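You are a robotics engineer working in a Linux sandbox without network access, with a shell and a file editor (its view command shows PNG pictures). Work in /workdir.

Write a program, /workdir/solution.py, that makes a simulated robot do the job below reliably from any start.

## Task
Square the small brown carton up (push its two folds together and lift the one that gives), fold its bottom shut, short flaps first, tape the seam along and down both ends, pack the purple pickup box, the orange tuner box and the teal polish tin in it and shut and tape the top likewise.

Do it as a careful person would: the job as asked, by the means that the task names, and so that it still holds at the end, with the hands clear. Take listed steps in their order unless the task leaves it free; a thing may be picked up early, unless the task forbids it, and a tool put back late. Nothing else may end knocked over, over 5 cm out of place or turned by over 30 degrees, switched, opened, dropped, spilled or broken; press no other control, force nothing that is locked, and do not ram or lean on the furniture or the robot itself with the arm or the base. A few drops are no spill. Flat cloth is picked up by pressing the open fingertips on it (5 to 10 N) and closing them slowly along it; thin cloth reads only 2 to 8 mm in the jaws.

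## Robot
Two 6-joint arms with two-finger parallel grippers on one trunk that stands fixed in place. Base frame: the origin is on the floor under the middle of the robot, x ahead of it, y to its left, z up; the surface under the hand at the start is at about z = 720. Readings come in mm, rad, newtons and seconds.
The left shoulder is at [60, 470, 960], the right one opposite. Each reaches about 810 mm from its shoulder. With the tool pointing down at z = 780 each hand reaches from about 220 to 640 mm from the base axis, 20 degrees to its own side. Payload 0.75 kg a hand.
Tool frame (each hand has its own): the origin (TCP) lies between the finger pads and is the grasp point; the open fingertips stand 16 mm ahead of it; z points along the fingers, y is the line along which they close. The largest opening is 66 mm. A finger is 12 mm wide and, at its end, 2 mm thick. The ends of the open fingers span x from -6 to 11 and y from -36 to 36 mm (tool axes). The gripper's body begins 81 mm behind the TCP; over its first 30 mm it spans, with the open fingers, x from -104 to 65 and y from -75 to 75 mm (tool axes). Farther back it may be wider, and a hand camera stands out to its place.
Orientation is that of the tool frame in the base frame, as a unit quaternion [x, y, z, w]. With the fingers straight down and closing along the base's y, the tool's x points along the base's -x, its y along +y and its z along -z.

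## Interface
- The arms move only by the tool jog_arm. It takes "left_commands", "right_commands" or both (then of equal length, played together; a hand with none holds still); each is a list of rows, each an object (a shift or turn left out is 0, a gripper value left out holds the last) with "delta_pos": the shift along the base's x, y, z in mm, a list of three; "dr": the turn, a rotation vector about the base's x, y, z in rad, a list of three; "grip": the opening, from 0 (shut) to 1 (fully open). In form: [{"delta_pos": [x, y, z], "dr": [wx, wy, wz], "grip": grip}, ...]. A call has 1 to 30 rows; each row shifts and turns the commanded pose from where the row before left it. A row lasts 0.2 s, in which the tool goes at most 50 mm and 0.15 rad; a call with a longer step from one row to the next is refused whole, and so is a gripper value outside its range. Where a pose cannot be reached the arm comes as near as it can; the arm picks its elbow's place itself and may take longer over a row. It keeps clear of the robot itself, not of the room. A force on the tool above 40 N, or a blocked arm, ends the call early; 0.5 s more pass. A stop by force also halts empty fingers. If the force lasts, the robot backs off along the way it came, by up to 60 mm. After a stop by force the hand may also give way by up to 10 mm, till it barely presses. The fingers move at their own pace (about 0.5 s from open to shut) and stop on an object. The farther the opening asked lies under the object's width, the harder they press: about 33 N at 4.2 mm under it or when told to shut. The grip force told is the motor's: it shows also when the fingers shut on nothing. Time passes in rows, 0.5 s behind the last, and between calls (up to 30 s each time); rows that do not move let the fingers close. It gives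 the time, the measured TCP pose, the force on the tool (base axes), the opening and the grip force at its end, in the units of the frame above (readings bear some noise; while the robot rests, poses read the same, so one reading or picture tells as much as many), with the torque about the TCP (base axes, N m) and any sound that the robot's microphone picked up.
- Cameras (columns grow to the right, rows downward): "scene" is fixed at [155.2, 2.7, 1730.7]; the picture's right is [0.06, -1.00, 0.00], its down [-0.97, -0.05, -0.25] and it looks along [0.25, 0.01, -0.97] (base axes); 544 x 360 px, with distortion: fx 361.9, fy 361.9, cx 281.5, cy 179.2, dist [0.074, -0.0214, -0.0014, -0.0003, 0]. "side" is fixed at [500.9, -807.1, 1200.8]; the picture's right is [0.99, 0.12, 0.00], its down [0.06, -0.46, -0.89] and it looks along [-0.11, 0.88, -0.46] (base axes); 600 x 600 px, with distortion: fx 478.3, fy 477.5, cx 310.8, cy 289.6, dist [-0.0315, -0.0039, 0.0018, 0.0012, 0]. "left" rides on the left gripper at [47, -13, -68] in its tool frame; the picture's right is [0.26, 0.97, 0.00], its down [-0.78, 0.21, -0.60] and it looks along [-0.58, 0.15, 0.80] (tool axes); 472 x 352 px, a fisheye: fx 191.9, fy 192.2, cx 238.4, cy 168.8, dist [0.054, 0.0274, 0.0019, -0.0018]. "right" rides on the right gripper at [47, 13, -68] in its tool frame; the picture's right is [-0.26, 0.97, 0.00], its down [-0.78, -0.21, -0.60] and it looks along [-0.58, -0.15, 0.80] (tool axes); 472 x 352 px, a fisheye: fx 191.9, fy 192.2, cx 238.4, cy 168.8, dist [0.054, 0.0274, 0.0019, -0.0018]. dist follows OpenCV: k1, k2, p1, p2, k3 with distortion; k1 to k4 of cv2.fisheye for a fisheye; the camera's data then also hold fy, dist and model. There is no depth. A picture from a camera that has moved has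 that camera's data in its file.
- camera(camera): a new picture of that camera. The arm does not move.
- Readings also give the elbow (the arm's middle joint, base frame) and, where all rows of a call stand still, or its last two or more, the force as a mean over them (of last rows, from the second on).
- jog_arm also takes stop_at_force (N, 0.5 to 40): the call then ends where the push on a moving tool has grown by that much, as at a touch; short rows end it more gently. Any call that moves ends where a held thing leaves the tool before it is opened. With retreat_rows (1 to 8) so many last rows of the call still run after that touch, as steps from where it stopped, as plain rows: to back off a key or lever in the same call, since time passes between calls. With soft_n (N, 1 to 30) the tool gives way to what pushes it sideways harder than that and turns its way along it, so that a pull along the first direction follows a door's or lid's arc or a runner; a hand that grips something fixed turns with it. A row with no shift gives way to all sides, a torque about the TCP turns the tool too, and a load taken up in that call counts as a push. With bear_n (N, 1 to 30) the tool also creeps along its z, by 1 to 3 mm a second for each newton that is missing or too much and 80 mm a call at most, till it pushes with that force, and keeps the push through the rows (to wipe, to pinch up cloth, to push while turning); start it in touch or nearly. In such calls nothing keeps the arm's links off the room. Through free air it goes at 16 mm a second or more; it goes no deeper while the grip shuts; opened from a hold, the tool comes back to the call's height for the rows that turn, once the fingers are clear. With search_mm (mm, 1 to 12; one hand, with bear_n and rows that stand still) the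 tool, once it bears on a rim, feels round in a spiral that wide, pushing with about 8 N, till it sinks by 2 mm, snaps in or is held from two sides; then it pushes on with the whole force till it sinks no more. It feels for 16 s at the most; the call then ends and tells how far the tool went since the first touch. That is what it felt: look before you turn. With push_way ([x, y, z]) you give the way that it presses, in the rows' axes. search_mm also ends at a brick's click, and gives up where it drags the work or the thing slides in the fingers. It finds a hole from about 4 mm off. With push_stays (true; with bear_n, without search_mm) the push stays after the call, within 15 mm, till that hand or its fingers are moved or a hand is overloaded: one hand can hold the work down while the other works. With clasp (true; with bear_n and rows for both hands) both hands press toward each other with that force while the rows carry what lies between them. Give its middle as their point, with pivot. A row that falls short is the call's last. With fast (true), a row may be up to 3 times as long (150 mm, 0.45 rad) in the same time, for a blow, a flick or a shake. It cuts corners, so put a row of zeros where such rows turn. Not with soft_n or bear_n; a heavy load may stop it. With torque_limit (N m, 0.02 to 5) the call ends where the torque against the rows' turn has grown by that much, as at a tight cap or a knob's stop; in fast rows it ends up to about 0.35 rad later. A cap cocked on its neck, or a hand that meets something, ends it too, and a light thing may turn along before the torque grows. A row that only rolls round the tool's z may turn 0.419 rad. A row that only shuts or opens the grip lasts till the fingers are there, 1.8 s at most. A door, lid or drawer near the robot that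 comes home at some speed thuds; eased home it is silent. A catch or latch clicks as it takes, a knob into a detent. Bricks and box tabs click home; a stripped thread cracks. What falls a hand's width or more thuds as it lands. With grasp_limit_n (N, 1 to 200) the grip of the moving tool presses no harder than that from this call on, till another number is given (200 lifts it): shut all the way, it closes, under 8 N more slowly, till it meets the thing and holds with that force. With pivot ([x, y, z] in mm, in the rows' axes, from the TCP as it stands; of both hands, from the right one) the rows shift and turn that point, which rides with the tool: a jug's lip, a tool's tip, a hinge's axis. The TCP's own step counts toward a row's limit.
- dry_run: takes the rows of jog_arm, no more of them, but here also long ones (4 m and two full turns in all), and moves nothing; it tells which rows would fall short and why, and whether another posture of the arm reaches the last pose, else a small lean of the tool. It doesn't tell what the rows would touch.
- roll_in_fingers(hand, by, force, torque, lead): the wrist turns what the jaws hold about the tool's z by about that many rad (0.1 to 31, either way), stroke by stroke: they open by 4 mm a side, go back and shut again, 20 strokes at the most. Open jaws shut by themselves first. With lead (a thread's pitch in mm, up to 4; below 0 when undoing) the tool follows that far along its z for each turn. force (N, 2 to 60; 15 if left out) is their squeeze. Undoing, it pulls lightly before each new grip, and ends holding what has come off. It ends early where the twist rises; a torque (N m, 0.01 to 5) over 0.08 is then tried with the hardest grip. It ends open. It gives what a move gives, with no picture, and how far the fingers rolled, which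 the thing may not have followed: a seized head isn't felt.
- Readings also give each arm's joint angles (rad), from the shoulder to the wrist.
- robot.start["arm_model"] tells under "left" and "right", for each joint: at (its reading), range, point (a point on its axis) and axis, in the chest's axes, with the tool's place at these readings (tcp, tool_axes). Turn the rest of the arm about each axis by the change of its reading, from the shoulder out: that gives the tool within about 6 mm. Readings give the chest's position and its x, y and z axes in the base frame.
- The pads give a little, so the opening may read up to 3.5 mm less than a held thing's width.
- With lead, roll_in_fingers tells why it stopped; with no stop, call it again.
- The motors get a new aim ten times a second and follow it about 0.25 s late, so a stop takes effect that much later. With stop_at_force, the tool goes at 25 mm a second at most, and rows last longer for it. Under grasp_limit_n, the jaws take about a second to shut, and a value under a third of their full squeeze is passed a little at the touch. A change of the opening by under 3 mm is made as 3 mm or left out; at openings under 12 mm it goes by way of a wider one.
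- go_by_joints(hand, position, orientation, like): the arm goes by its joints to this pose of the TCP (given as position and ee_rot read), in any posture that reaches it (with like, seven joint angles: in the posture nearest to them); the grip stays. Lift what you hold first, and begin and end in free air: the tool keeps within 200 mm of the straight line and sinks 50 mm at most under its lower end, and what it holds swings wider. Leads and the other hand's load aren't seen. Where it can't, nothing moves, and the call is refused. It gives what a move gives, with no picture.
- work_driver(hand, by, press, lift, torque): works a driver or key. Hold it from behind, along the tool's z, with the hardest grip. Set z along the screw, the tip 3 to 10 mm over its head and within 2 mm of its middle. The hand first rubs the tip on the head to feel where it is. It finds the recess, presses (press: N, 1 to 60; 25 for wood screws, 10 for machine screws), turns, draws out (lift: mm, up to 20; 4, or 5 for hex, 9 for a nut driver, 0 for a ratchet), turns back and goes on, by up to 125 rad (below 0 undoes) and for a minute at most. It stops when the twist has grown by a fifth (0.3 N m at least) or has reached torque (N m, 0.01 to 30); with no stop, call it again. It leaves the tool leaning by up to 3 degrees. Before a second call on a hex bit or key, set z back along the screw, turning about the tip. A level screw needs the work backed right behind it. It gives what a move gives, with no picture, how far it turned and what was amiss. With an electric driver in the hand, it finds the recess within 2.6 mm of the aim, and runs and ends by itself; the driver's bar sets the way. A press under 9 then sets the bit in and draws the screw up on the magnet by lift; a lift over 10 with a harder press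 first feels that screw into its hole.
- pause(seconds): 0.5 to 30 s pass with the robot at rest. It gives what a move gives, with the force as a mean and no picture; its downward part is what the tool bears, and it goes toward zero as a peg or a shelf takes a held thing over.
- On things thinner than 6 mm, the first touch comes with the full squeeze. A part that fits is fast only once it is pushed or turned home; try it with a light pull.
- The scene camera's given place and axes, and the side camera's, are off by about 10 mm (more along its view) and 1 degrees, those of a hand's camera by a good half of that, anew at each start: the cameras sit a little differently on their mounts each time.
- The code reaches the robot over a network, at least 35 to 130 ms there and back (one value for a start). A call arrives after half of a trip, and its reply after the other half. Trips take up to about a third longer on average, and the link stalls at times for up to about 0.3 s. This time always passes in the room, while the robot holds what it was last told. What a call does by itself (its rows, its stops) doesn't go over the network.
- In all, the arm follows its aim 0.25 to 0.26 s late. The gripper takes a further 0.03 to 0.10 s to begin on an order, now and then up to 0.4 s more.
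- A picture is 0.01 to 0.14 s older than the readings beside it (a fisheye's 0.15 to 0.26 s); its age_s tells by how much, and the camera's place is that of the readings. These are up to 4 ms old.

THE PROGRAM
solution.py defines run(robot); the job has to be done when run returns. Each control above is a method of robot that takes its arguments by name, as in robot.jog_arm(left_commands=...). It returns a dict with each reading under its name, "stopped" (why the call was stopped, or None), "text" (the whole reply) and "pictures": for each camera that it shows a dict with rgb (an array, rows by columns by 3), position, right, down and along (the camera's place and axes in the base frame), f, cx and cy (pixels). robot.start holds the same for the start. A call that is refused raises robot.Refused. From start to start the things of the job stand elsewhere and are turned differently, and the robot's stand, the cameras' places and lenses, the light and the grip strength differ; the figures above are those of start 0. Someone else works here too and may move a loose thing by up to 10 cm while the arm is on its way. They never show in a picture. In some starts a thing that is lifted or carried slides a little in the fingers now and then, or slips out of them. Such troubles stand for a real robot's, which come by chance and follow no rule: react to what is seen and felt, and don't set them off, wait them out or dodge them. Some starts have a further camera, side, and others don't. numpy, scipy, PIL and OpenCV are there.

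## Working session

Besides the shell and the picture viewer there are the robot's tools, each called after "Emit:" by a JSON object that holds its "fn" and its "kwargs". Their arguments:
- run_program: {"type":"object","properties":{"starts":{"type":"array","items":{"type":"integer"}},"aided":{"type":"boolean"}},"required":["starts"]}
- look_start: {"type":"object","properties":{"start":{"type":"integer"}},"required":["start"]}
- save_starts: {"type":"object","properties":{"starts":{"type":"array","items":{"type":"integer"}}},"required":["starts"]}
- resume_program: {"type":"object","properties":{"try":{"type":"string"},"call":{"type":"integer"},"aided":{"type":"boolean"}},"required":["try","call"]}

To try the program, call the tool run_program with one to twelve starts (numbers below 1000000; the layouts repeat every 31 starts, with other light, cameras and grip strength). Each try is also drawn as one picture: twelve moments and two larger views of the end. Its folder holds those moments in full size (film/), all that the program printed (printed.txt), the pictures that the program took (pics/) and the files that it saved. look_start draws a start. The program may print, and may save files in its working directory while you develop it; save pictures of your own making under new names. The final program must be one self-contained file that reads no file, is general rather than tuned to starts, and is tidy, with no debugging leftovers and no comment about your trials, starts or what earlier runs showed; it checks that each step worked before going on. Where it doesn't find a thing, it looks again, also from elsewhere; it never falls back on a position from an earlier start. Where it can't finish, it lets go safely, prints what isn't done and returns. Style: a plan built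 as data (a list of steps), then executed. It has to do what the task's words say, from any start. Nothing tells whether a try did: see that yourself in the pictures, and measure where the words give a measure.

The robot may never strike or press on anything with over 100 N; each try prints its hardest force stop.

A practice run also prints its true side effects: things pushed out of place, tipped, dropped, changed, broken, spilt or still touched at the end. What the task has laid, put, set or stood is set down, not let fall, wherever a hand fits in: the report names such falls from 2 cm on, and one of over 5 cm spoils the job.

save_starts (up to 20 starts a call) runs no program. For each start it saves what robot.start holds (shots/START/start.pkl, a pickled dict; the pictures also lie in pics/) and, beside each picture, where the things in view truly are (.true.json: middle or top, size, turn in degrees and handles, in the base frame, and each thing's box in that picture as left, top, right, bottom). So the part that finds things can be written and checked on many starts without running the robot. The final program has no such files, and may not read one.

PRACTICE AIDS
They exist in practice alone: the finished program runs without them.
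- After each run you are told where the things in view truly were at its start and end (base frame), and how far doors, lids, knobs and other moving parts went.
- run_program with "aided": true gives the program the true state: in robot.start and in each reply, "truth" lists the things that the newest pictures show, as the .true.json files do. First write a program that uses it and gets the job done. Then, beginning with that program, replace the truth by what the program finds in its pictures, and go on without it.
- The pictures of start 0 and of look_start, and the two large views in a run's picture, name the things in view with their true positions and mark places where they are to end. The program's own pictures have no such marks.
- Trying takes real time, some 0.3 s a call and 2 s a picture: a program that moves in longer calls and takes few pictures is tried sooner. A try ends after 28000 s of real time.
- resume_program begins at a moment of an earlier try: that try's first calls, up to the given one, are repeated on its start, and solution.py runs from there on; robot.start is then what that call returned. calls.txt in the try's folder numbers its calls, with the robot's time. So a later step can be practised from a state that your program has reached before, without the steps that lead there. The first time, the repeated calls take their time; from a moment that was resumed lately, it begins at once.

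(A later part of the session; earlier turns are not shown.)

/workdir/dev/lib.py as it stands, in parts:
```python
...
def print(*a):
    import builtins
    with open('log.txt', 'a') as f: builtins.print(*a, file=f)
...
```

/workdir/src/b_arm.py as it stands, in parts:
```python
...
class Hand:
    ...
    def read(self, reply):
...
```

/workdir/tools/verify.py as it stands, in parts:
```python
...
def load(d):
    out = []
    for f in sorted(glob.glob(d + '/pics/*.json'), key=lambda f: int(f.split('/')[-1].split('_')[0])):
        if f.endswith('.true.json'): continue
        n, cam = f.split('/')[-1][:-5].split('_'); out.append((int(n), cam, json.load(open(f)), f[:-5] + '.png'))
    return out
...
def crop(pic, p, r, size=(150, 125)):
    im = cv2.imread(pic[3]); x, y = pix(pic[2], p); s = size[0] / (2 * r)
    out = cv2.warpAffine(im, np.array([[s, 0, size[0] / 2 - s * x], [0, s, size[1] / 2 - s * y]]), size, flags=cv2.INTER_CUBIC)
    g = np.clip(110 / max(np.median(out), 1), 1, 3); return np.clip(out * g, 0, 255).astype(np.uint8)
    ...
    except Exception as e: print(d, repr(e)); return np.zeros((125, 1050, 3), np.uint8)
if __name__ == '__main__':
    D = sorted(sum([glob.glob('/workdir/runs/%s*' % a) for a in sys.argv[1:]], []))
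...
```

Emit:
{"fn": "run_program", "kwargs": {"starts": [3100,3101,3102,3103,3104,3105,3106,3107,3108,3109,3110,3111]}}

```text
start 3100: the program ran to its end; ended at 1689 s after 926 calls; force stops 0; side effects: none; picture: runs/106_start3100/film.png
truly, at the start (base frame, mm): small brown carton middle [357.0, -93.0, 722.0], turned -82.0 degrees; purple pickup box middle [366.0, 298.0, 749.0], turned 46.0 degrees; small brown carton inside top [313.0, -99.0, 793.0], turned -82.0 degrees; orange tuner box middle [431.0, 228.0, 751.0], turned 39.0 degrees; teal polish tin middle [496.0, 158.0, 754.0], turned 43.0 degrees; order board middle [431.0, 228.0, 724.0], turned 43.0 degrees; small brown carton left wall middle [352.0, -58.0, 728.0], turned to 2.0 degrees (shut 90.0, open 0.0); small brown carton left bottom flap middle [270.0, -70.0, 728.0], turned to 0.0 degrees (shut 90.0, open 0.0); small brown carton front bottom flap middle [271.0, -105.0, 722.0], turned to 0.0 degrees (shut 90.0, open 0.0); small brown carton back wall middle [377.0, -231.0, 731.0], turned to 178.0 degrees (shut 90.0, open 0.0); small brown carton left top flap middle [433.0, -46.0, 728.0], turned to 0.0 degrees (shut 90.0, open 0.0); small brown carton back bottom flap middle [291.0, -243.0, 731.0], turned to 0.0 degrees (shut 90.0, open 0.0); small brown carton front top flap middle [442.0, -80.0, 722.0], turned to 0.0 degrees (shut 90.0, open 0.0); small brown carton back top flap middle [462.0, -219.0, 731.0], turned to 0.0 degrees (shut 90.0, open 0.0); small brown carton right wall middle [382.0, -266.0, 724.0], turned to 2.0 degrees (shut 90.0, open 0.0); small brown carton right bottom flap middle [300.0, -278.0, 724.0], turned to -0.0 degrees (shut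 90.0, open 0.0)
truly, at the end (base frame, mm): small brown carton middle [338.0, -193.0, 772.0], turned 128.0 degrees; red tape gun middle [380.0, -552.0, 749.0], turned -36.0 degrees
truly, parts that move: small brown carton left wall turns from 90 (shut) to 0 (open) degrees: 2 at the start, 2 to 135 on the way, 87.3 at the end; small brown carton left bottom flap turns from 90 (shut) to 0 (open) degrees: 0 at the start, -5 to 124.7 on the way, 89.7 at the end; small brown carton front bottom flap turns from 90 (shut) to 0 (open) degrees: 0 at the start, 0 to 90.4 on the way, 90 at the end; small brown carton back wall turns from 90 (shut) to 0 (open) degrees: 178 at the start, 45 to 178 on the way, 92.7 at the end; small brown carton left top flap turns from 90 (shut) to 0 (open) degrees: 0 at the start, 0 to 118.4 on the way, 90 at the end; small brown carton back bottom flap turns from 90 (shut) to 0 (open) degrees: 0 at the start, -0.7 to 90.3 on the way, 90 at the end; small brown carton front top flap turns from 90 (shut) to 0 (open) degrees: 0 at the start, -1.2 to 90.3 on the way, 90.2 at the end; small brown carton back top flap turns from 90 (shut) to 0 (open) degrees: 0 at the start, -1.5 to 90.4 on the way, 90.3 at the end
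pack the purple box: the purple box has moved
The carton is packed, shut and taped.

start 3101: the program ran to its end; ended at 1703 s after 891 calls; force stops 0; side effects: none; picture: runs/106_start3101/film.png
truly, at the start (base frame, mm): purple pickup box middle [311.0, 111.0, 749.0], turned -176.0 degrees; small brown carton inside top [408.0, -92.0, 794.0], turned -93.0 degrees; orange tuner box middle [309.0, 206.0, 751.0], turned 177.0 degrees; teal polish tin middle [307.0, 301.0, 754.0], turned -179.0 degrees; small brown carton front bottom flap middle [366.0, -90.0, 722.0], turned to -0.0 degrees (shut 90.0, open 0.0); small brown carton left bottom flap middle [372.0, -55.0, 728.0], turned to 0.0 degrees (shut 90.0, open 0.0); order board middle [309.0, 206.0, 724.0], turned -179.0 degrees; small brown carton back bottom flap middle [359.0, -230.0, 731.0], turned to 0.0 degrees (shut 90.0, open 0.0); small brown carton left wall middle [454.0, -60.0, 728.0], turned to 2.0 degrees (shut 90.0, open 0.0); small brown carton right bottom flap middle [361.0, -265.0, 724.0], turned to -0.0 degrees (shut 90.0, open 0.0); small brown carton back wall middle [445.0, -234.0, 731.0], turned to 178.0 degrees (shut 90.0, open 0.0); small brown carton right wall middle [443.0, -270.0, 724.0], turned to 2.0 degrees (shut 90.0, open 0.0); small brown carton left top flap middle [537.0, -64.0, 728.0], turned to 0.0 degrees (shut 90.0, open 0.0); small brown carton front top flap middle [539.0, -99.0, 722.0], turned to -0.0 degrees (shut 90.0, open 0.0); small brown carton back top flap middle [531.0, -239.0, 731.0], turned to 0.0 degrees (shut 90.0, open 0.0); small brown carton right top flap middle [525.0, -274.0, 724.0], turned to -0.0 degrees (shut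 90.0, open 0.0)
truly, at the end (base frame, mm): small brown carton middle [330.0, -194.0, 772.0], turned 127.0 degrees; red tape gun middle [440.0, -488.0, 749.0], turned 13.0 degrees
truly, parts that move: small brown carton front bottom flap turns from 90 (shut) to 0 (open) degrees: -0 at the start, -0 to 90.4 on the way, 90 at the end; small brown carton left bottom flap turns from 90 (shut) to 0 (open) degrees: 0 at the start, -4.1 to 124.9 on the way, 89.7 at the end; small brown carton back bottom flap turns from 90 (shut) to 0 (open) degrees: 0 at the start, -2 to 90.3 on the way, 90 at the end; small brown carton left wall turns from 90 (shut) to 0 (open) degrees: 2 at the start, 2 to 135 on the way, 87.3 at the end; small brown carton right bottom flap turns from 90 (shut) to 0 (open) degrees: -0 at the start, -5 to 121.5 on the way, 89.7 at the end; small brown carton back wall turns from 90 (shut) to 0 (open) degrees: 178 at the start, 45 to 178 on the way, 92.7 at the end; small brown carton right wall turns from 90 (shut) to 0 (open) degrees: 2 at the start, 2 to 135 on the way, 87.3 at the end; small brown carton left top flap turns from 90 (shut) to 0 (open) degrees: 0 at the start, -0.7 to 118.4 on the way, 90 at the end
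The carton is packed, shut and taped.

start 3102: the program ran to its end; ended at 1943 s after 1055 calls; force stops 0; side effects: none; picture: runs/106_start3102/film.png
truly, at the start (base frame, mm): small brown carton middle [508.0, -153.0, 722.0], turned -134.0 degrees; purple pickup box middle [534.0, 310.0, 749.0], turned 31.0 degrees; small brown carton inside top [476.0, -122.0, 793.0], turned -134.0 degrees; orange tuner box middle [579.0, 226.0, 751.0], turned 24.0 degrees; teal polish tin middle [624.0, 142.0, 754.0], turned 28.0 degrees; small brown carton back bottom flap middle [349.0, -195.0, 731.0], turned to 0.0 degrees (shut 90.0, open 0.0); small brown carton front bottom flap middle [446.0, -93.0, 722.0], turned to 0.0 degrees (shut 90.0, open 0.0); small brown carton right bottom flap middle [328.0, -223.0, 724.0], turned to -0.0 degrees (shut 90.0, open 0.0); small brown carton back wall middle [412.0, -254.0, 731.0], turned to 178.0 degrees (shut 90.0, open 0.0); small brown carton left bottom flap middle [473.0, -70.0, 728.0], turned to 0.0 degrees (shut 90.0, open 0.0); small brown carton left wall middle [533.0, -127.0, 728.0], turned to 2.0 degrees (shut 90.0, open 0.0); small brown carton back top flap middle [474.0, -314.0, 731.0], turned to 0.0 degrees (shut 90.0, open 0.0); small brown carton front top flap middle [571.0, -212.0, 722.0], turned to 0.0 degrees (shut 90.0, open 0.0); small brown carton left top flap middle [592.0, -184.0, 728.0], turned to 0.0 degrees (shut 90.0, open 0.0); order board middle [579.0, 226.0, 724.0], turned 28.0 degrees; carton leaflet middle [795.0, -218.0, 853.0], turned -89.0 degrees
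truly, at the end (base frame, mm): small brown carton middle [326.0, -195.0, 772.0], turned 128.0 degrees; red tape gun middle [483.0, -485.0, 749.0], turned 12.0 degrees
truly, parts that move: small brown carton back bottom flap turns from 90 (shut) to 0 (open) degrees: 0 at the start, -1.3 to 90.3 on the way, 90 at the end; small brown carton front bottom flap turns from 90 (shut) to 0 (open) degrees: 0 at the start, 0 to 90.3 on the way, 90 at the end; small brown carton right bottom flap turns from 90 (shut) to 0 (open) degrees: -0 at the start, -5.7 to 117.4 on the way, 89.7 at the end; small brown carton back wall turns from 90 (shut) to 0 (open) degrees: 178 at the start, 45 to 178 on the way, 92.8 at the end; small brown carton left bottom flap turns from 90 (shut) to 0 (open) degrees: 0 at the start, -5.2 to 124 on the way, 89.7 at the end; small brown carton left wall turns from 90 (shut) to 0 (open) degrees: 2 at the start, 2 to 135 on the way, 87.2 at the end; small brown carton back top flap turns from 90 (shut) to 0 (open) degrees: 0 at the start, -1.6 to 90.4 on the way, 90.3 at the end; small brown carton front top flap turns from 90 (shut) to 0 (open) degrees: 0 at the start, -5.1 to 90.3 on the way, 90.2 at the end
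square the carton up: stopped in row 21 (right hand): the arm was blocked (hand on something outside); the commanded pose is now the measured one
pack the orange box: stopped in row 5 (right hand): the held thing left the tool; the commanded pose is now the measured one
tape the top: stopped in row 6 (right hand): the held thing left the tool; the commanded pose is now the measured one
The carton is packed, shut and taped.

start 3103: the program ran to its end; ended at 1879 s after 986 calls; force stops 0; side effects: none; picture: runs/106_start3103/film.png
truly, at the start (base frame, mm): purple pickup box middle [289.0, 46.0, 749.0], turned 128.0 degrees; small brown carton inside top [328.0, -181.0, 793.0], turned -89.0 degrees; orange tuner box middle [367.0, 101.0, 751.0], turned 121.0 degrees; teal polish tin middle [444.0, 156.0, 754.0], turned 125.0 degrees; small brown carton back wall middle [376.0, -320.0, 731.0], turned to 178.0 degrees (shut 90.0, open 0.0); small brown carton left wall middle [372.0, -145.0, 728.0], turned to 2.0 degrees (shut 90.0, open 0.0); small brown carton front top flap middle [459.0, -178.0, 722.0], turned to 0.0 degrees (shut 90.0, open 0.0); small brown carton back top flap middle [462.0, -318.0, 731.0], turned to 0.0 degrees (shut 90.0, open 0.0); small brown carton left top flap middle [454.0, -143.0, 728.0], turned to 0.0 degrees (shut 90.0, open 0.0); small brown carton front bottom flap middle [286.0, -182.0, 722.0], turned to 0.0 degrees (shut 90.0, open 0.0); small brown carton right wall middle [376.0, -355.0, 724.0], turned to 2.0 degrees (shut 90.0, open 0.0); small brown carton back bottom flap middle [289.0, -321.0, 731.0], turned to 0.0 degrees (shut 90.0, open 0.0); small brown carton left bottom flap middle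 [289.0, -146.0, 728.0], turned to 0.0 degrees (shut 90.0, open 0.0); small brown carton right top flap middle [459.0, -353.0, 724.0], turned to -0.0 degrees (shut 90.0, open 0.0); small brown carton right bottom flap middle [294.0, -357.0, 724.0], turned to -0.0 degrees (shut 90.0, open 0.0); order board middle [367.0, 101.0, 724.0], turned 125.0 degrees
truly, at the end (base frame, mm): small brown carton middle [335.0, -199.0, 772.0], turned 127.0 degrees; red tape gun middle [367.0, -551.0, 749.0], turned 22.0 degrees
truly, parts that move: small brown carton back wall turns from 90 (shut) to 0 (open) degrees: 178 at the start, 45 to 178 on the way, 92.7 at the end; small brown carton left wall turns from 90 (shut) to 0 (open) degrees: 2 at the start, 2 to 135 on the way, 87.3 at the end; small brown carton front top flap turns from 90 (shut) to 0 (open) degrees: 0 at the start, -0.9 to 90.3 on the way, 90.2 at the end; small brown carton back top flap turns from 90 (shut) to 0 (open) degrees: 0 at the start, -3.4 to 90.4 on the way, 90.3 at the end; small brown carton left top flap turns from 90 (shut) to 0 (open) degrees: 0 at the start, -0.2 to 118 on the way, 90 at the end; small brown carton front bottom flap turns from 90 (shut) to 0 (open) degrees: 0 at the start, 0 to 90.4 on the way, 90 at the end; small brown carton right wall turns from 90 (shut) to 0 (open) degrees: 2 at the start, 2 to 135 on the way, 87.3 at the end; small brown carton back bottom flap turns from 90 (shut) to 0 (open) degrees: 0 at the start, -0.8 to 90.3 on the way, 90 at the end
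pack the orange box: the orange box has moved
pack the orange box: the orange box has moved
The carton is packed, shut and taped.

start 3104: the program ran to its end; ended at 1774 s after 945 calls; force stops 0; side effects: none; picture: runs/106_start3104/film.png
truly, at the start (base frame, mm): small brown carton middle [426.0, 6.0, 722.0], turned -77.0 degrees; purple pickup box middle [571.0, 234.0, 749.0], turned -83.0 degrees; small brown carton inside top [383.0, -4.0, 793.0], turned -77.0 degrees; orange tuner box middle [476.0, 228.0, 751.0], turned -90.0 degrees; teal polish tin middle [381.0, 221.0, 754.0], turned -86.0 degrees; small brown carton left bottom flap middle [338.0, 21.0, 728.0], turned to 0.0 degrees (shut 90.0, open 0.0); small brown carton front bottom flap middle [342.0, -14.0, 722.0], turned to 0.0 degrees (shut 90.0, open 0.0); order board middle [476.0, 228.0, 724.0], turned -86.0 degrees; small brown carton back bottom flap middle [373.0, -150.0, 731.0], turned to 0.0 degrees (shut 90.0, open 0.0); small brown carton left wall middle [418.0, 40.0, 728.0], turned to 2.0 degrees (shut 90.0, open 0.0); small brown carton back wall middle [457.0, -131.0, 731.0], turned to 178.0 degrees (shut 90.0, open 0.0); small brown carton right bottom flap middle [385.0, -183.0, 724.0], turned to -0.0 degrees (shut 90.0, open 0.0); small brown carton right wall middle [465.0, -165.0, 724.0], turned to 2.0 degrees (shut 90.0, open 0.0); small brown carton left top flap middle [499.0, 58.0, 728.0], turned to 0.0 degrees (shut 90.0, open 0.0); small brown carton front top flap middle [510.0, 25.0, 722.0], turned to 0.0 degrees (shut 90.0, open 0.0); small brown carton back top flap middle [542.0, -112.0, 731.0], turned to 0.0 degrees (shut 90.0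, open 0.0)
truly, at the end (base frame, mm): small brown carton middle [336.0, -173.0, 772.0], turned 129.0 degrees; small brown carton inside top [391.0, -128.0, 728.0], turned 129.0 degrees; red tape gun middle [446.0, -347.0, 749.0], turned -4.0 degrees
truly, parts that move: small brown carton left bottom flap turns from 90 (shut) to 0 (open) degrees: 0 at the start, -4.8 to 124.9 on the way, 89.7 at the end; small brown carton front bottom flap turns from 90 (shut) to 0 (open) degrees: 0 at the start, 0 to 90.4 on the way, 90 at the end; small brown carton back bottom flap turns from 90 (shut) to 0 (open) degrees: 0 at the start, -1.4 to 90.3 on the way, 90 at the end; small brown carton left wall turns from 90 (shut) to 0 (open) degrees: 2 at the start, 2 to 135 on the way, 87.2 at the end; small brown carton back wall turns from 90 (shut) to 0 (open) degrees: 178 at the start, 45 to 178 on the way, 92.8 at the end; small brown carton right bottom flap turns from 90 (shut) to 0 (open) degrees: -0 at the start, -4.9 to 121.2 on the way, 89.7 at the end; small brown carton right wall turns from 90 (shut) to 0 (open) degrees: 2 at the start, 2 to 135 on the way, 87.2 at the end; small brown carton left top flap turns from 90 (shut) to 0 (open) degrees: 0 at the start, -0.4 to 124.1 on the way, 90 at the end
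pack the orange box: stopped in row 5 (right hand): the held thing left the tool; the commanded pose is now the measured one
pack the tin: the tin has moved
The carton is packed, shut and taped.

start 3105: the program ran to its end; ended at 1656 s after 865 calls; force stops 0; side effects: none; picture: runs/106_start3105/film.png
truly, at the start (base frame, mm): small brown carton middle [304.0, -135.0, 722.0], turned -76.0 degrees; purple pickup box middle [299.0, 251.0, 749.0], turned 19.0 degrees; small brown carton inside top [261.0, -145.0, 793.0], turned -76.0 degrees; orange tuner box middle [326.0, 160.0, 751.0], turned 12.0 degrees; teal polish tin middle [353.0, 69.0, 754.0], turned 16.0 degrees; order board middle [326.0, 160.0, 724.0], turned 16.0 degrees; small brown carton back wall middle [337.0, -271.0, 731.0], turned to 178.0 degrees (shut 90.0, open 0.0); small brown carton back top flap middle [421.0, -250.0, 731.0], turned to 0.0 degrees (shut 90.0, open 0.0); small brown carton left top flap middle [376.0, -81.0, 728.0], turned to 0.0 degrees (shut 90.0, open 0.0); small brown carton right wall middle [345.0, -305.0, 724.0], turned to 2.0 degrees (shut 90.0, open 0.0); small brown carton front top flap middle [388.0, -115.0, 722.0], turned to 0.0 degrees (shut 90.0, open 0.0); small brown carton left wall middle [296.0, -101.0, 728.0], turned to 2.0 degrees (shut 90.0, open 0.0); small brown carton back bottom flap middle [253.0, -291.0, 731.0], turned to 0.0 degrees (shut 90.0, open 0.0); small brown carton front bottom flap middle [220.0, -155.0, 722.0], turned to 0.0 degrees (shut 90.0, open 0.0); small brown carton left bottom flap middle [215.0, -120.0, 728.0], turned to 0.0 degrees (shut 90.0, open 0.0); red tape gun middle [376.0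, -459.0, 749.0], turned -19.0 degrees
truly, at the end (base frame, mm): small brown carton middle [332.0, -194.0, 772.0], turned 128.0 degrees; red tape gun middle [389.0, -459.0, 749.0], turned -19.0 degrees
truly, parts that move: small brown carton back wall turns from 90 (shut) to 0 (open) degrees: 178 at the start, 45 to 178 on the way, 92.8 at the end; small brown carton back top flap turns from 90 (shut) to 0 (open) degrees: 0 at the start, -1 to 90.3 on the way, 90.3 at the end; small brown carton left top flap turns from 90 (shut) to 0 (open) degrees: 0 at the start, 0 to 117.8 on the way, 90 at the end; small brown carton right wall turns from 90 (shut) to 0 (open) degrees: 2 at the start, 2 to 135 on the way, 87.2 at the end; small brown carton front top flap turns from 90 (shut) to 0 (open) degrees: 0 at the start, -2.6 to 90.3 on the way, 90.2 at the end; small brown carton left wall turns from 90 (shut) to 0 (open) degrees: 2 at the start, 2 to 135 on the way, 87.2 at the end; small brown carton back bottom flap turns from 90 (shut) to 0 (open) degrees: 0 at the start, -0.8 to 90.3 on the way, 90 at the end; small brown carton front bottom flap turns from 90 (shut) to 0 (open) degrees: 0 at the start, 0 to 90.4 on the way, 90 at the end
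The carton is packed, shut and taped.

start 3106: the program ran to its end; ended at 1775 s after 953 calls; force stops 0; side effects: none; picture: runs/106_start3106/film.png
truly, at the start (base frame, mm): purple pickup box middle [401.0, 432.0, 749.0], turned 6.0 degrees; small brown carton inside top [271.0, -31.0, 793.0], turned -53.0 degrees; orange tuner box middle [406.0, 337.0, 751.0], turned -1.0 degrees; teal polish tin middle [411.0, 242.0, 754.0], turned 3.0 degrees; order board middle [406.0, 337.0, 724.0], turned 3.0 degrees; small brown carton back wall middle [391.0, -115.0, 731.0], turned to 178.0 degrees (shut 90.0, open 0.0); small brown carton left wall middle [285.0, 24.0, 728.0], turned to 2.0 degrees (shut 90.0, open 0.0); small brown carton back top flap middle [460.0, -63.0, 731.0], turned to 0.0 degrees (shut 90.0, open 0.0); small brown carton front top flap middle [375.0, 48.0, 722.0], turned to 0.0 degrees (shut 90.0, open 0.0); small brown carton left top flap middle [351.0, 74.0, 728.0], turned to 0.0 degrees (shut 90.0, open 0.0); small brown carton back bottom flap middle [322.0, -168.0, 731.0], turned to 0.0 degrees (shut 90.0, open 0.0); small brown carton front bottom flap middle [238.0, -56.0, 722.0], turned to 0.0 degrees (shut 90.0, open 0.0); small brown carton left bottom flap middle [220.0, -26.0, 728.0], turned to 0.0 degrees (shut 90.0, open 0.0); small brown carton right wall middle [412.0, -144.0, 724.0], turned to 2.0 degrees (shut 90.0, open 0.0); small brown carton right top flap middle [478.0, -94.0, 724.0], turned to -0.0 degrees (shut 90.0, open 0.0); small brown carton right bottom flap middle [347.0, -193.0, 724.0], turned to -0.0 degrees (shut 90.0, open 0.0)
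truly, at the end (base frame, mm): small brown carton middle [328.0, -195.0, 772.0], turned 128.0 degrees; red tape gun middle [399.0, -392.0, 749.0], turned -12.0 degrees; order board middle [406.0, 337.0, 724.0], turned 3.0 degrees
truly, parts that move: small brown carton back wall turns from 90 (shut) to 0 (open) degrees: 178 at the start, 45 to 178 on the way, 92.8 at the end; small brown carton left wall turns from 90 (shut) to 0 (open) degrees: 2 at the start, 2 to 135 on the way, 87.2 at the end; small brown carton back top flap turns from 90 (shut) to 0 (open) degrees: 0 at the start, -26.3 to 90.4 on the way, 90.3 at the end; small brown carton front top flap turns from 90 (shut) to 0 (open) degrees: 0 at the start, -13.5 to 90.3 on the way, 90.2 at the end; small brown carton left top flap turns from 90 (shut) to 0 (open) degrees: 0 at the start, 0 to 123.9 on the way, 90 at the end; small brown carton back bottom flap turns from 90 (shut) to 0 (open) degrees: 0 at the start, -1 to 90.3 on the way, 90 at the end; small brown carton front bottom flap turns from 90 (shut) to 0 (open) degrees: 0 at the start, 0 to 90.3 on the way, 90 at the end; small brown carton left bottom flap turns from 90 (shut) to 0 (open) degrees: 0 at the start, -4.2 to 124 on the way, 89.7 at the end
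The carton is packed, shut and taped.

start 3107: the program ran to its end; ended at 1720 s after 941 calls; force stops 0; side effects: none; picture: runs/106_start3107/film.png
truly, at the start (base frame, mm): small brown carton middle [420.0, -43.0, 722.0], turned -68.0 degrees; purple pickup box middle [468.0, 285.0, 749.0], turned 61.0 degrees; small brown carton inside top [378.0, -60.0, 793.0], turned -68.0 degrees; orange tuner box middle [549.0, 235.0, 751.0], turned 54.0 degrees; teal polish tin middle [629.0, 184.0, 754.0], turned 58.0 degrees; small brown carton left wall middle [406.0, -10.0, 728.0], turned to 2.0 degrees (shut 90.0, open 0.0); small brown carton front bottom flap middle [340.0, -75.0, 722.0], turned to 0.0 degrees (shut 90.0, open 0.0); small brown carton left bottom flap middle [330.0, -41.0, 728.0], turned to 0.0 degrees (shut 90.0, open 0.0); small brown carton back wall middle [472.0, -173.0, 731.0], turned to 178.0 degrees (shut 90.0, open 0.0); small brown carton back bottom flap middle [392.0, -205.0, 731.0], turned to 0.0 degrees (shut 90.0, open 0.0); small brown carton front top flap middle [500.0, -11.0, 722.0], turned to 0.0 degrees (shut 90.0, open 0.0); small brown carton left top flap middle [483.0, 20.0, 728.0], turned to 0.0 degrees (shut 90.0, open 0.0); small brown carton right wall middle [485.0, -205.0, 724.0], turned to 2.0 degrees (shut 90.0, open 0.0); small brown carton back top flap middle [552.0, -140.0, 731.0], turned to 0.0 degrees (shut 90.0, open 0.0); small brown carton right bottom flap middle [409.0, -236.0, 724.0], turned to -0.0 degrees (shut 90.0, open 0.0); small brown carton right top flap middle [562.0, -174.0, 724.0], turned to -0.0 degrees (shut 90.0, open 0.0)
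truly, at the end (base frame, mm): small brown carton middle [331.0, -194.0, 772.0], turned 127.0 degrees; red tape gun middle [397.0, -405.0, 749.0], turned -13.0 degrees
truly, parts that move: small brown carton left wall turns from 90 (shut) to 0 (open) degrees: 2 at the start, 2 to 135 on the way, 87.2 at the end; small brown carton front bottom flap turns from 90 (shut) to 0 (open) degrees: 0 at the start, 0 to 90.4 on the way, 90 at the end; small brown carton left bottom flap turns from 90 (shut) to 0 (open) degrees: 0 at the start, -4.8 to 124.5 on the way, 89.7 at the end; small brown carton back wall turns from 90 (shut) to 0 (open) degrees: 178 at the start, 45 to 178 on the way, 92.8 at the end; small brown carton back bottom flap turns from 90 (shut) to 0 (open) degrees: 0 at the start, -0.5 to 90.3 on the way, 90 at the end; small brown carton front top flap turns from 90 (shut) to 0 (open) degrees: 0 at the start, -1.9 to 90.3 on the way, 90.2 at the end; small brown carton left top flap turns from 90 (shut) to 0 (open) degrees: 0 at the start, 0 to 124.1 on the way, 90 at the end; small brown carton right wall turns from 90 (shut) to 0 (open) degrees: 2 at the start, 2 to 135 on the way, 87.2 at the end
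pack the orange box: the orange box has moved
The carton is packed, shut and taped.

start 3108: the program ran to its end; ended at 1672 s after 904 calls; force stops 0; side effects: none; picture: runs/106_start3108/film.png
truly, at the start (base frame, mm): small brown carton middle [357.0, -88.0, 722.0], turned -96.0 degrees; purple pickup box middle [477.0, 131.0, 749.0], turned -122.0 degrees; small brown carton inside top [313.0, -84.0, 793.0], turned -96.0 degrees; orange tuner box middle [399.0, 186.0, 751.0], turned -129.0 degrees; teal polish tin middle [322.0, 241.0, 754.0], turned -125.0 degrees; small brown carton back wall middle [342.0, -228.0, 731.0], turned to 178.0 degrees (shut 90.0, open 0.0); small brown carton back top flap middle [428.0, -237.0, 731.0], turned to 0.0 degrees (shut 90.0, open 0.0); order board middle [399.0, 186.0, 724.0], turned -125.0 degrees; small brown carton right wall middle [338.0, -263.0, 724.0], turned to 2.0 degrees (shut 90.0, open 0.0); small brown carton front top flap middle [443.0, -98.0, 722.0], turned to 0.0 degrees (shut 90.0, open 0.0); small brown carton left wall middle [361.0, -54.0, 728.0], turned to 2.0 degrees (shut 90.0, open 0.0); small brown carton right top flap middle [420.0, -271.0, 724.0], turned to -0.0 degrees (shut 90.0, open 0.0); small brown carton back bottom flap middle [256.0, -218.0, 731.0], turned to 0.0 degrees (shut 90.0, open 0.0); small brown carton left top flap middle [443.0, -62.0, 728.0], turned to 0.0 degrees (shut 90.0, open 0.0); small brown carton front bottom flap middle [271.0, -79.0, 722.0], turned to 0.0 degrees (shut 90.0, open 0.0); small brown carton right bottom flap middle [256.0, -254.0, 724.0], turned to -0.0 degrees (shut 90.0, open 0.0)
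truly, at the end (base frame, mm): small brown carton middle [331.0, -199.0, 772.0], turned 128.0 degrees; red tape gun middle [388.0, -509.0, 749.0], turned 3.0 degrees
truly, parts that move: small brown carton back wall turns from 90 (shut) to 0 (open) degrees: 178 at the start, 45 to 178 on the way, 92.8 at the end; small brown carton back top flap turns from 90 (shut) to 0 (open) degrees: 0 at the start, -0.6 to 90.3 on the way, 90.3 at the end; small brown carton right wall turns from 90 (shut) to 0 (open) degrees: 2 at the start, 2 to 135 on the way, 87.2 at the end; small brown carton front top flap turns from 90 (shut) to 0 (open) degrees: 0 at the start, -2.2 to 90.3 on the way, 90.2 at the end; small brown carton left wall turns from 90 (shut) to 0 (open) degrees: 2 at the start, 2 to 135 on the way, 87.2 at the end; small brown carton right top flap turns from 90 (shut) to 0 (open) degrees: -0 at the start, -1 to 120.6 on the way, 90 at the end; small brown carton back bottom flap turns from 90 (shut) to 0 (open) degrees: 0 at the start, -0.9 to 90.3 on the way, 90 at the end; small brown carton left top flap turns from 90 (shut) to 0 (open) degrees: 0 at the start, -0.8 to 118 on the way, 90 at the end
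pack the tin: the tin has moved
The carton is packed, shut and taped.

start 3109: the program ran to its end; ended at 1974 s after 1043 calls; force stops 0; side effects: none; picture: runs/106_start3109/film.png
truly, at the start (base frame, mm): small brown carton middle [366.0, -120.0, 722.0], turned -85.0 degrees; purple pickup box middle [492.0, 91.0, 749.0], turned -171.0 degrees; small brown carton inside top [321.0, -124.0, 793.0], turned -85.0 degrees; orange tuner box middle [482.0, 185.0, 751.0], turned -178.0 degrees; teal polish tin middle [473.0, 280.0, 754.0], turned -174.0 degrees; order board middle [482.0, 185.0, 724.0], turned -174.0 degrees; small brown carton back wall middle [377.0, -259.0, 731.0], turned to 178.0 degrees (shut 90.0, open 0.0); small brown carton back top flap middle [463.0, -252.0, 731.0], turned to 0.0 degrees (shut 90.0, open 0.0); small brown carton back bottom flap middle [291.0, -266.0, 731.0], turned to 0.0 degrees (shut 90.0, open 0.0); small brown carton front top flap middle [452.0, -113.0, 722.0], turned to 0.0 degrees (shut 90.0, open 0.0); small brown carton left wall middle [363.0, -85.0, 728.0], turned to 2.0 degrees (shut 90.0, open 0.0); small brown carton left top flap middle [445.0, -78.0, 728.0], turned to 0.0 degrees (shut 90.0, open 0.0); small brown carton front bottom flap middle [280.0, -127.0, 722.0], turned to 0.0 degrees (shut 90.0, open 0.0); small brown carton left bottom flap middle [281.0, -92.0, 728.0], turned to 0.0 degrees (shut 90.0, open 0.0); carton leaflet middle [693.0, -260.0, 853.0], turned -103.0 degrees; red tape gun middle [359.0, -491.0, 749.0], turned -5.0 degrees
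truly, at the end (base frame, mm): small brown carton middle [337.0, -193.0, 772.0], turned 129.0 degrees; red tape gun middle [367.0, -465.0, 749.0], turned 15.0 degrees
truly, parts that move: small brown carton back wall turns from 90 (shut) to 0 (open) degrees: 178 at the start, 45 to 178 on the way, 92.7 at the end; small brown carton back top flap turns from 90 (shut) to 0 (open) degrees: 0 at the start, -27.7 to 90.4 on the way, 90.3 at the end; small brown carton back bottom flap turns from 90 (shut) to 0 (open) degrees: 0 at the start, -1.3 to 90.3 on the way, 90 at the end; small brown carton front top flap turns from 90 (shut) to 0 (open) degrees: 0 at the start, -11.8 to 90.3 on the way, 90.2 at the end; small brown carton left wall turns from 90 (shut) to 0 (open) degrees: 2 at the start, 2 to 135 on the way, 87.3 at the end; small brown carton left top flap turns from 90 (shut) to 0 (open) degrees: 0 at the start, 0 to 123.4 on the way, 90 at the end; small brown carton front bottom flap turns from 90 (shut) to 0 (open) degrees: 0 at the start, 0 to 90.4 on the way, 90 at the end; small brown carton left bottom flap turns from 90 (shut) to 0 (open) degrees: 0 at the start, -4.9 to 123.9 on the way, 89.7 at the end
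pack the purple box: the purple box is not between the fingers
pack the purple box: the purple box has moved
pack the tin: stopped in row 5 (left hand): the held thing left the tool; the commanded pose is now the measured one
The carton is packed, shut and taped.

start 3110: the program ran to its end; ended at 2312 s after 1302 calls; force stops 0; side effects: none; picture: runs/106_start3110/film.png
truly, at the start (base frame, mm): small brown carton middle [395.0, -124.0, 722.0], turned -119.0 degrees; purple pickup box middle [549.0, 118.0, 749.0], turned -113.0 degrees; small brown carton inside top [356.0, -102.0, 793.0], turned -119.0 degrees; orange tuner box middle [464.0, 160.0, 751.0], turned -120.0 degrees; teal polish tin middle [379.0, 202.0, 754.0], turned -116.0 degrees; small brown carton back top flap middle [403.0, -288.0, 731.0], turned to 0.0 degrees (shut 90.0, open 0.0); order board middle [464.0, 160.0, 724.0], turned -116.0 degrees; small brown carton back wall middle [328.0, -246.0, 731.0], turned to 178.0 degrees (shut 90.0, open 0.0); small brown carton front top flap middle [471.0, -166.0, 722.0], turned to 0.0 degrees (shut 90.0, open 0.0); small brown carton right wall middle [310.0, -277.0, 724.0], turned to 2.0 degrees (shut 90.0, open 0.0); small brown carton left top flap middle [484.0, -133.0, 728.0], turned to 0.0 degrees (shut 90.0, open 0.0); small brown carton left wall middle [412.0, -93.0, 728.0], turned to 2.0 degrees (shut 90.0, open 0.0); small brown carton back bottom flap middle [252.0, -204.0, 731.0], turned to 0.0 degrees (shut 90.0, open 0.0); small brown carton right bottom flap middle [238.0, -237.0, 724.0], turned to -0.0 degrees (shut 90.0, open 0.0); small brown carton front bottom flap middle [320.0, -82.0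, 722.0], turned to 0.0 degrees (shut 90.0, open 0.0); small brown carton left bottom flap middle [340.0, -53.0, 728.0], turned to 0.0 degrees (shut 90.0, open 0.0)
truly, at the end (base frame, mm): small brown carton middle [344.0, -198.0, 772.0], turned 129.0 degrees; red tape gun middle [442.0, -454.0, 749.0], turned -24.0 degrees
truly, parts that move: small brown carton back top flap turns from 90 (shut) to 0 (open) degrees: 0 at the start, -1 to 90.3 on the way, 90.3 at the end; small brown carton back wall turns from 90 (shut) to 0 (open) degrees: 178 at the start, 45 to 178 on the way, 92.7 at the end; small brown carton front top flap turns from 90 (shut) to 0 (open) degrees: 0 at the start, -2.2 to 90.3 on the way, 90.3 at the end; small brown carton right wall turns from 90 (shut) to 0 (open) degrees: 2 at the start, 2 to 135 on the way, 87.3 at the end; small brown carton left top flap turns from 90 (shut) to 0 (open) degrees: 0 at the start, 0 to 118 on the way, 90 at the end; small brown carton left wall turns from 90 (shut) to 0 (open) degrees: 2 at the start, 2 to 135 on the way, 87.3 at the end; small brown carton back bottom flap turns from 90 (shut) to 0 (open) degrees: 0 at the start, -1.4 to 90.3 on the way, 90 at the end; small brown carton right bottom flap turns from 90 (shut) to 0 (open) degrees: -0 at the start, -4.9 to 122.7 on the way, 89.7 at the end
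tape the bottom: the tape does not hold the seam and both ends
tape the top: the tape does not hold the seam and both ends
tape the top: the tape does not hold the seam and both ends
The carton is packed, shut and taped.

start 3111: the program ran to its end; ended at 1853 s after 988 calls; force stops 0; side effects: none; picture: runs/106_start3111/film.png
truly, at the start (base frame, mm): small brown carton middle [376.0, -41.0, 722.0], turned -98.0 degrees; purple pickup box middle [335.0, 240.0, 749.0], turned 86.0 degrees; small brown carton inside top [332.0, -35.0, 793.0], turned -98.0 degrees; orange tuner box middle [429.0, 228.0, 751.0], turned 79.0 degrees; teal polish tin middle [524.0, 216.0, 754.0], turned 83.0 degrees; small brown carton left bottom flap middle [299.0, 5.0, 728.0], turned to 0.0 degrees (shut 90.0, open 0.0); small brown carton front bottom flap middle [290.0, -30.0, 722.0], turned to 0.0 degrees (shut 90.0, open 0.0); small brown carton left wall middle [381.0, -6.0, 728.0], turned to 2.0 degrees (shut 90.0, open 0.0); small brown carton back bottom flap middle [272.0, -168.0, 731.0], turned to 0.0 degrees (shut 90.0, open 0.0); small brown carton back wall middle [357.0, -180.0, 731.0], turned to 178.0 degrees (shut 90.0, open 0.0); small brown carton right bottom flap middle [271.0, -204.0, 724.0], turned to -0.0 degrees (shut 90.0, open 0.0); small brown carton left top flap middle [462.0, -18.0, 728.0], turned to 0.0 degrees (shut 90.0, open 0.0); small brown carton front top flap middle [461.0, -53.0, 722.0], turned to 0.0 degrees (shut 90.0, open 0.0); small brown carton right wall middle [352.0, -215.0, 724.0], turned to 2.0 degrees (shut 90.0, open 0.0); order board middle [429.0, 228.0, 724.0], turned 83.0 degrees; small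 brown carton back top flap middle [443.0, -191.0, 731.0], turned to 0.0 degrees (shut 90.0, open 0.0)
truly, at the end (base frame, mm): small brown carton middle [334.0, -197.0, 772.0], turned 129.0 degrees; red tape gun middle [391.0, -447.0, 749.0], turned 22.0 degrees
truly, parts that move: small brown carton left bottom flap turns from 90 (shut) to 0 (open) degrees: 0 at the start, -2.7 to 124.6 on the way, 89.7 at the end; small brown carton front bottom flap turns from 90 (shut) to 0 (open) degrees: 0 at the start, 0 to 90.4 on the way, 90 at the end; small brown carton left wall turns from 90 (shut) to 0 (open) degrees: 2 at the start, 2 to 135 on the way, 87.2 at the end; small brown carton back bottom flap turns from 90 (shut) to 0 (open) degrees: 0 at the start, -0.7 to 90.3 on the way, 90 at the end; small brown carton back wall turns from 90 (shut) to 0 (open) degrees: 178 at the start, 45 to 178 on the way, 92.8 at the end; small brown carton right bottom flap turns from 90 (shut) to 0 (open) degrees: -0 at the start, -5 to 122.2 on the way, 89.7 at the end; small brown carton left top flap turns from 90 (shut) to 0 (open) degrees: 0 at the start, 0 to 118.3 on the way, 90 at the end; small brown carton front top flap turns from 90 (shut) to 0 (open) degrees: 0 at the start, -1.8 to 90.3 on the way, 90.2 at the end
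pack the tin: stopped in row 6 (right hand): the held thing left the tool; the commanded pose is now the measured one
pack the tin: stopped in row 5 (right hand): the held thing left the tool; the commanded pose is now the measured one
tape the top: stopped in row 6 (right hand): the held thing left the tool; the commanded pose is now the measured one
The carton is packed, shut and taped.
```

```bash
cd /workdir && md5sum solution.py sol_106.py && python3 tools/verify.py 106_start
```

```text
a3c54bb04296a9618e532e854efff925  solution.py
a3c54bb04296a9618e532e854efff925  sol_106.py
/workdir/runs/106_start3102 IndexError('list index out of range')
```

View /workdir/view/m.png

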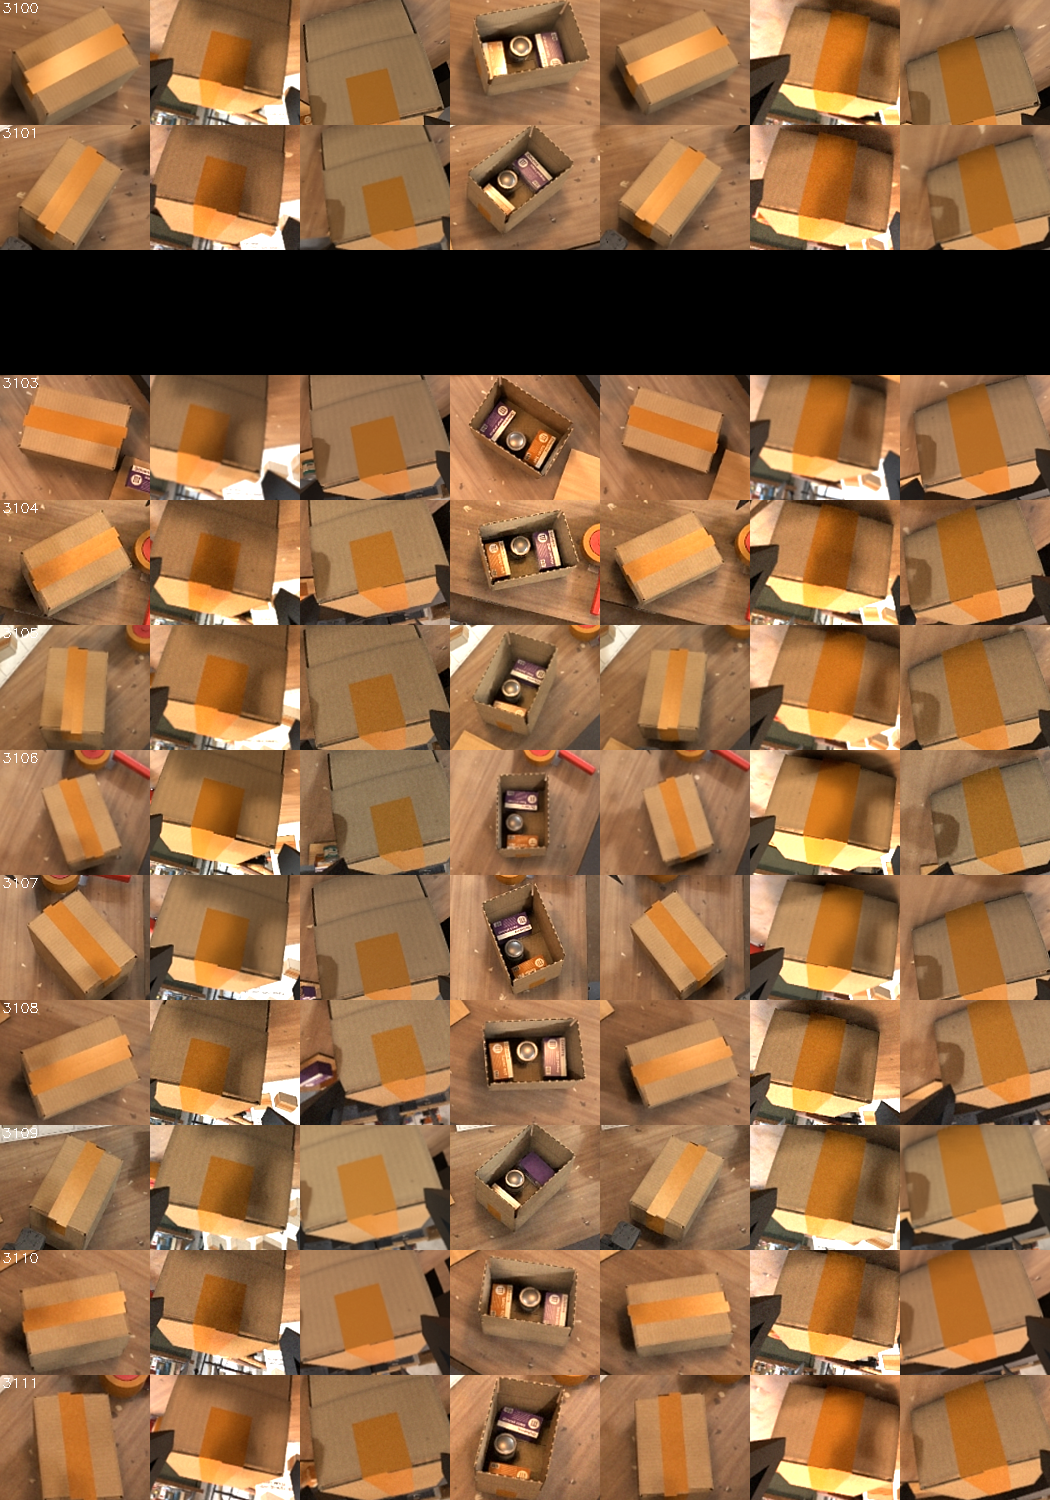

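```bash
cd /workdir && cat > tools/strip.py <<'EOF'
"""strip.py RUN_startN cam first last [step] : the program's own pictures between two picture numbers, cropped round the carton"""
import sys
argv = sys.argv; exec(open('/workdir/tools/verify.py').read().split('if __name__')[0])
P = [p for p in load('/workdir/runs/' + argv[1]) if p[1] in argv[2].split(',') and int(argv[3]) <= p[0] <= int(argv[4])][::int(argv[5]) if len(argv) > 5 else 1]
c, r = (eval(argv[6]), int(argv[7])) if len(argv) > 7 else ((400, -120, 780), 110)
T = []
for p in P:
    t = crop(p, c, r if p[1] != 'side' else r * 1.5, (240, 200)); cv2.putText(t, '%d %s' % p[:2], (2, 12), 0, 0.45, (255, 255, 255), 1); T.append(t)
T += [T[0] * 0] * (-len(T) % 6); cv2.imwrite('/workdir/view/m.png', np.vstack([np.hstack(T[k:k + 6]) for k in range(0, len(T), 6)])); print(len(P))
EOF
python3 - <<'EOF'
import sys
exec(open('/workdir/tools/verify.py').read().split('if __name__')[0])
for s in (3102,3105,3109,3110):
    P=load('/workdir/runs/106_start%d'%s); print(s,' '.join('%d%s'%(p[0],{'scene':'s','side':'d','left':'L','right':'R'}[p[1]]) for p in P if p[0]>380 and p[1]!='side'))
EOF
python3 tools/strip.py 106_start3105 scene,side 640 700
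```

```text
3102 383s 387s 398s 400s 402s 404R 408R 425s 427L 436s 438L 440s 441L 449R 471R 503s 505R 506s 508s 512s 514L 515R 520s 531s 536s 538L 539R 553s 559s 572s 575s 577L 579s 581L 584L 600s 602L 604s 606L 610R 633s 635s 637s 639L 641s 643L 647L 663s 665L 667s 669L 672R 683s 686s 688L 690s 692L 695R 716s 718s 720s 722L 724s 726L 729L 745s 747L 749s 751L 754R 772s 774s 779s 791s 796s 797L 798R 800s 802L 803R 814s 819s 820L 821R 823s 825L 826R 832s 833L 834R 836s 838L 839R 862s 868s 870L 871R 883s 889s 902s 904s 906s 908R 912R 928s 930L 938s 940L 942s 943L 951R 971R 1001s 1004s 1005R 1008R 1011R 1014R 1024s 1025R 1028R 1031R 1034R 1047s 1048R 1051R 1054R 1057R 1060s 1062R 1063s 1068s 1070L 1071R 1078R 1091s 1093R
3105 402R 434s 436R 437s 439s 443s 445L 446R 451s 462s 468s 470L 471R 484s 488s 499s 502s 504L 506s 508L 511L 529s 531L 533s 535L 538R 559s 561s 563s 565L 567s 569L 573L 590s 592L 594s 596L 599R 620s 622s 624s 626L 628s 630L 633R 650s 652s 655s 667s 672s 673L 674R 676s 678L 679R 690s 695s 696L 697R 699s 701L 702R 708s 709L 710R 712s 714L 715R 738s 744s 746L 747R 759s 763s 774s 776s 781s 783L 784R 789s 791R 795R 810s 812L 820s 822L 824s 825L 834R 856R 887s 889R 890s 892s 897s 899L 900R
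3109 385R 406R 439s 441R 442s 444s 448s 450L 451R 456s 467s 472s 474L 475R 489s 495s 508s 511s 513L 515s 517L 520L 531s 534s 536L 539L 542s 544L 547L 552s 555s 557L 560L 563s 565L 568L 591s 593L 595s 597L 600R 622s 624s 626s 628L 630s 632L 635L 651s 653L 655s 657L 660R 685s 687s 689s 691L 693s 695L 698L 708s 711s 713L 715s 717L 720L 735s 737L 739s 741L 744R 760s 762s 767s 780s 785s 786L 787R 789s 791L 792R 804s 809s 810L 811R 813s 815L 816R 820s 821L 822R 824s 826L 827R 835s 840s 841L 842R 844s 846L 847R 859s 864s 865L 866R 868s 870L 871R 877s 878L 879R 881s 883L 884R 909s 915s 917L 918R 930s 936s 949s 951s 956s 958L 959R 964s 966R 970R 985s 987L 995s 997L 999s 1000L 1008R 1031R 1064s 1066R 1067s 1069s 1074s 1076L 1077R
3110 387R 411R 468s 470R 471s 473s 476s 478s 480s 482R 485R 500s 502L 511s 513L 515s 516L 524R 546R 579s 581R 582s 584s 588s 590L 591R 596s 607s 612s 614L 615R 629s 635s 648s 651s 653L 655s 657L 660L 679s 681L 683s 685L 689R 713s 715s 717s 719L 721s 723L 726L 743s 745L 747s 749L 753R 777s 779s 781s 783L 785s 787L 790L 807s 809L 811s 813L 816R 833s 835s 838s 850s 855s 856L 857R 859s 861L 862R 874s 879s 880L 881R 883s 885L 886R 892s 893L 894R 896s 898L 899R 922s 927s 929L 930R 942s 948s 961s 963s 965s 967R 971R 987s 989L 997s 999L 1001s 1002L 1011R 1034R 1085s 1087R 1088s 1090s 1093s 1095s 1097s 1099R 1103R 1119s 1121L 1129s 1131L 1133s 1134L 1142R 1163R 1215s 1217R 1218s 1220s 1223s 1225s 1227s 1229R 1233R 1248s 1250L 1259s 1261L 1263s 1264L 1272R 1295R 1327s 1329R 1330s 1332s 1337s 1339L 1340R
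15
```

View /workdir/view/m.png

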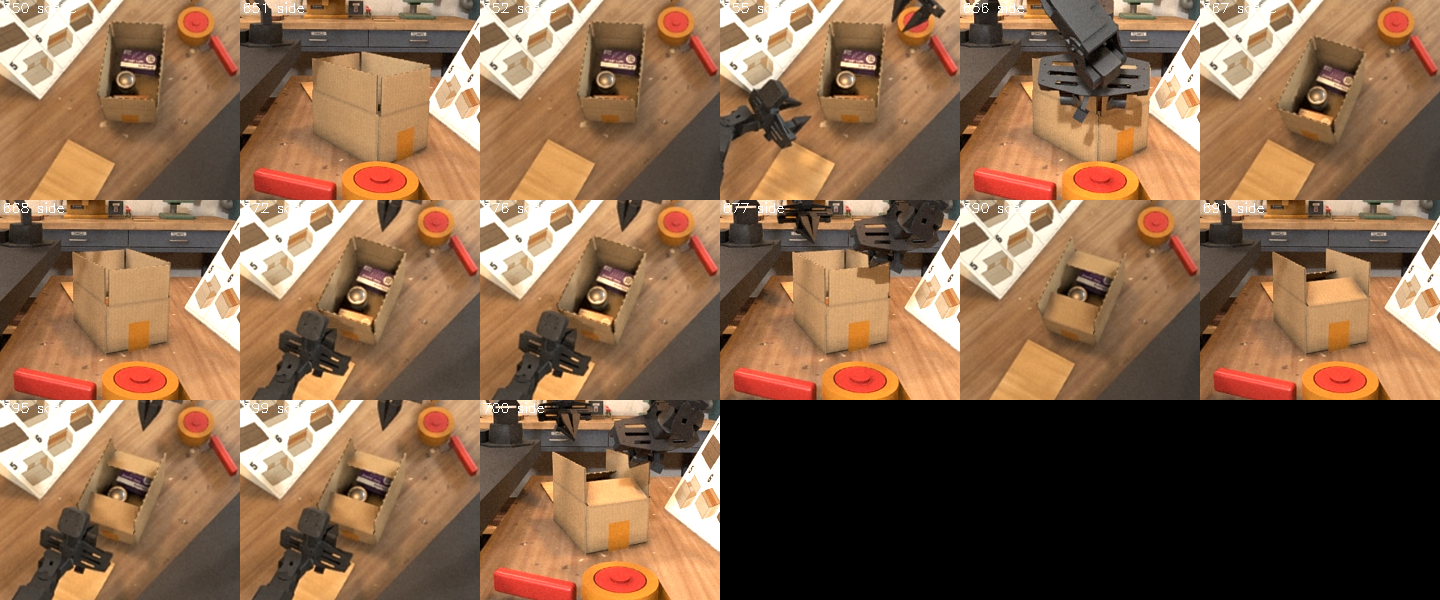

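```bash
cd /workdir && python3 tools/strip.py 106_start3109 scene,left,right 505 626 1 "(440,40,760)" 130
```

```text
28
```

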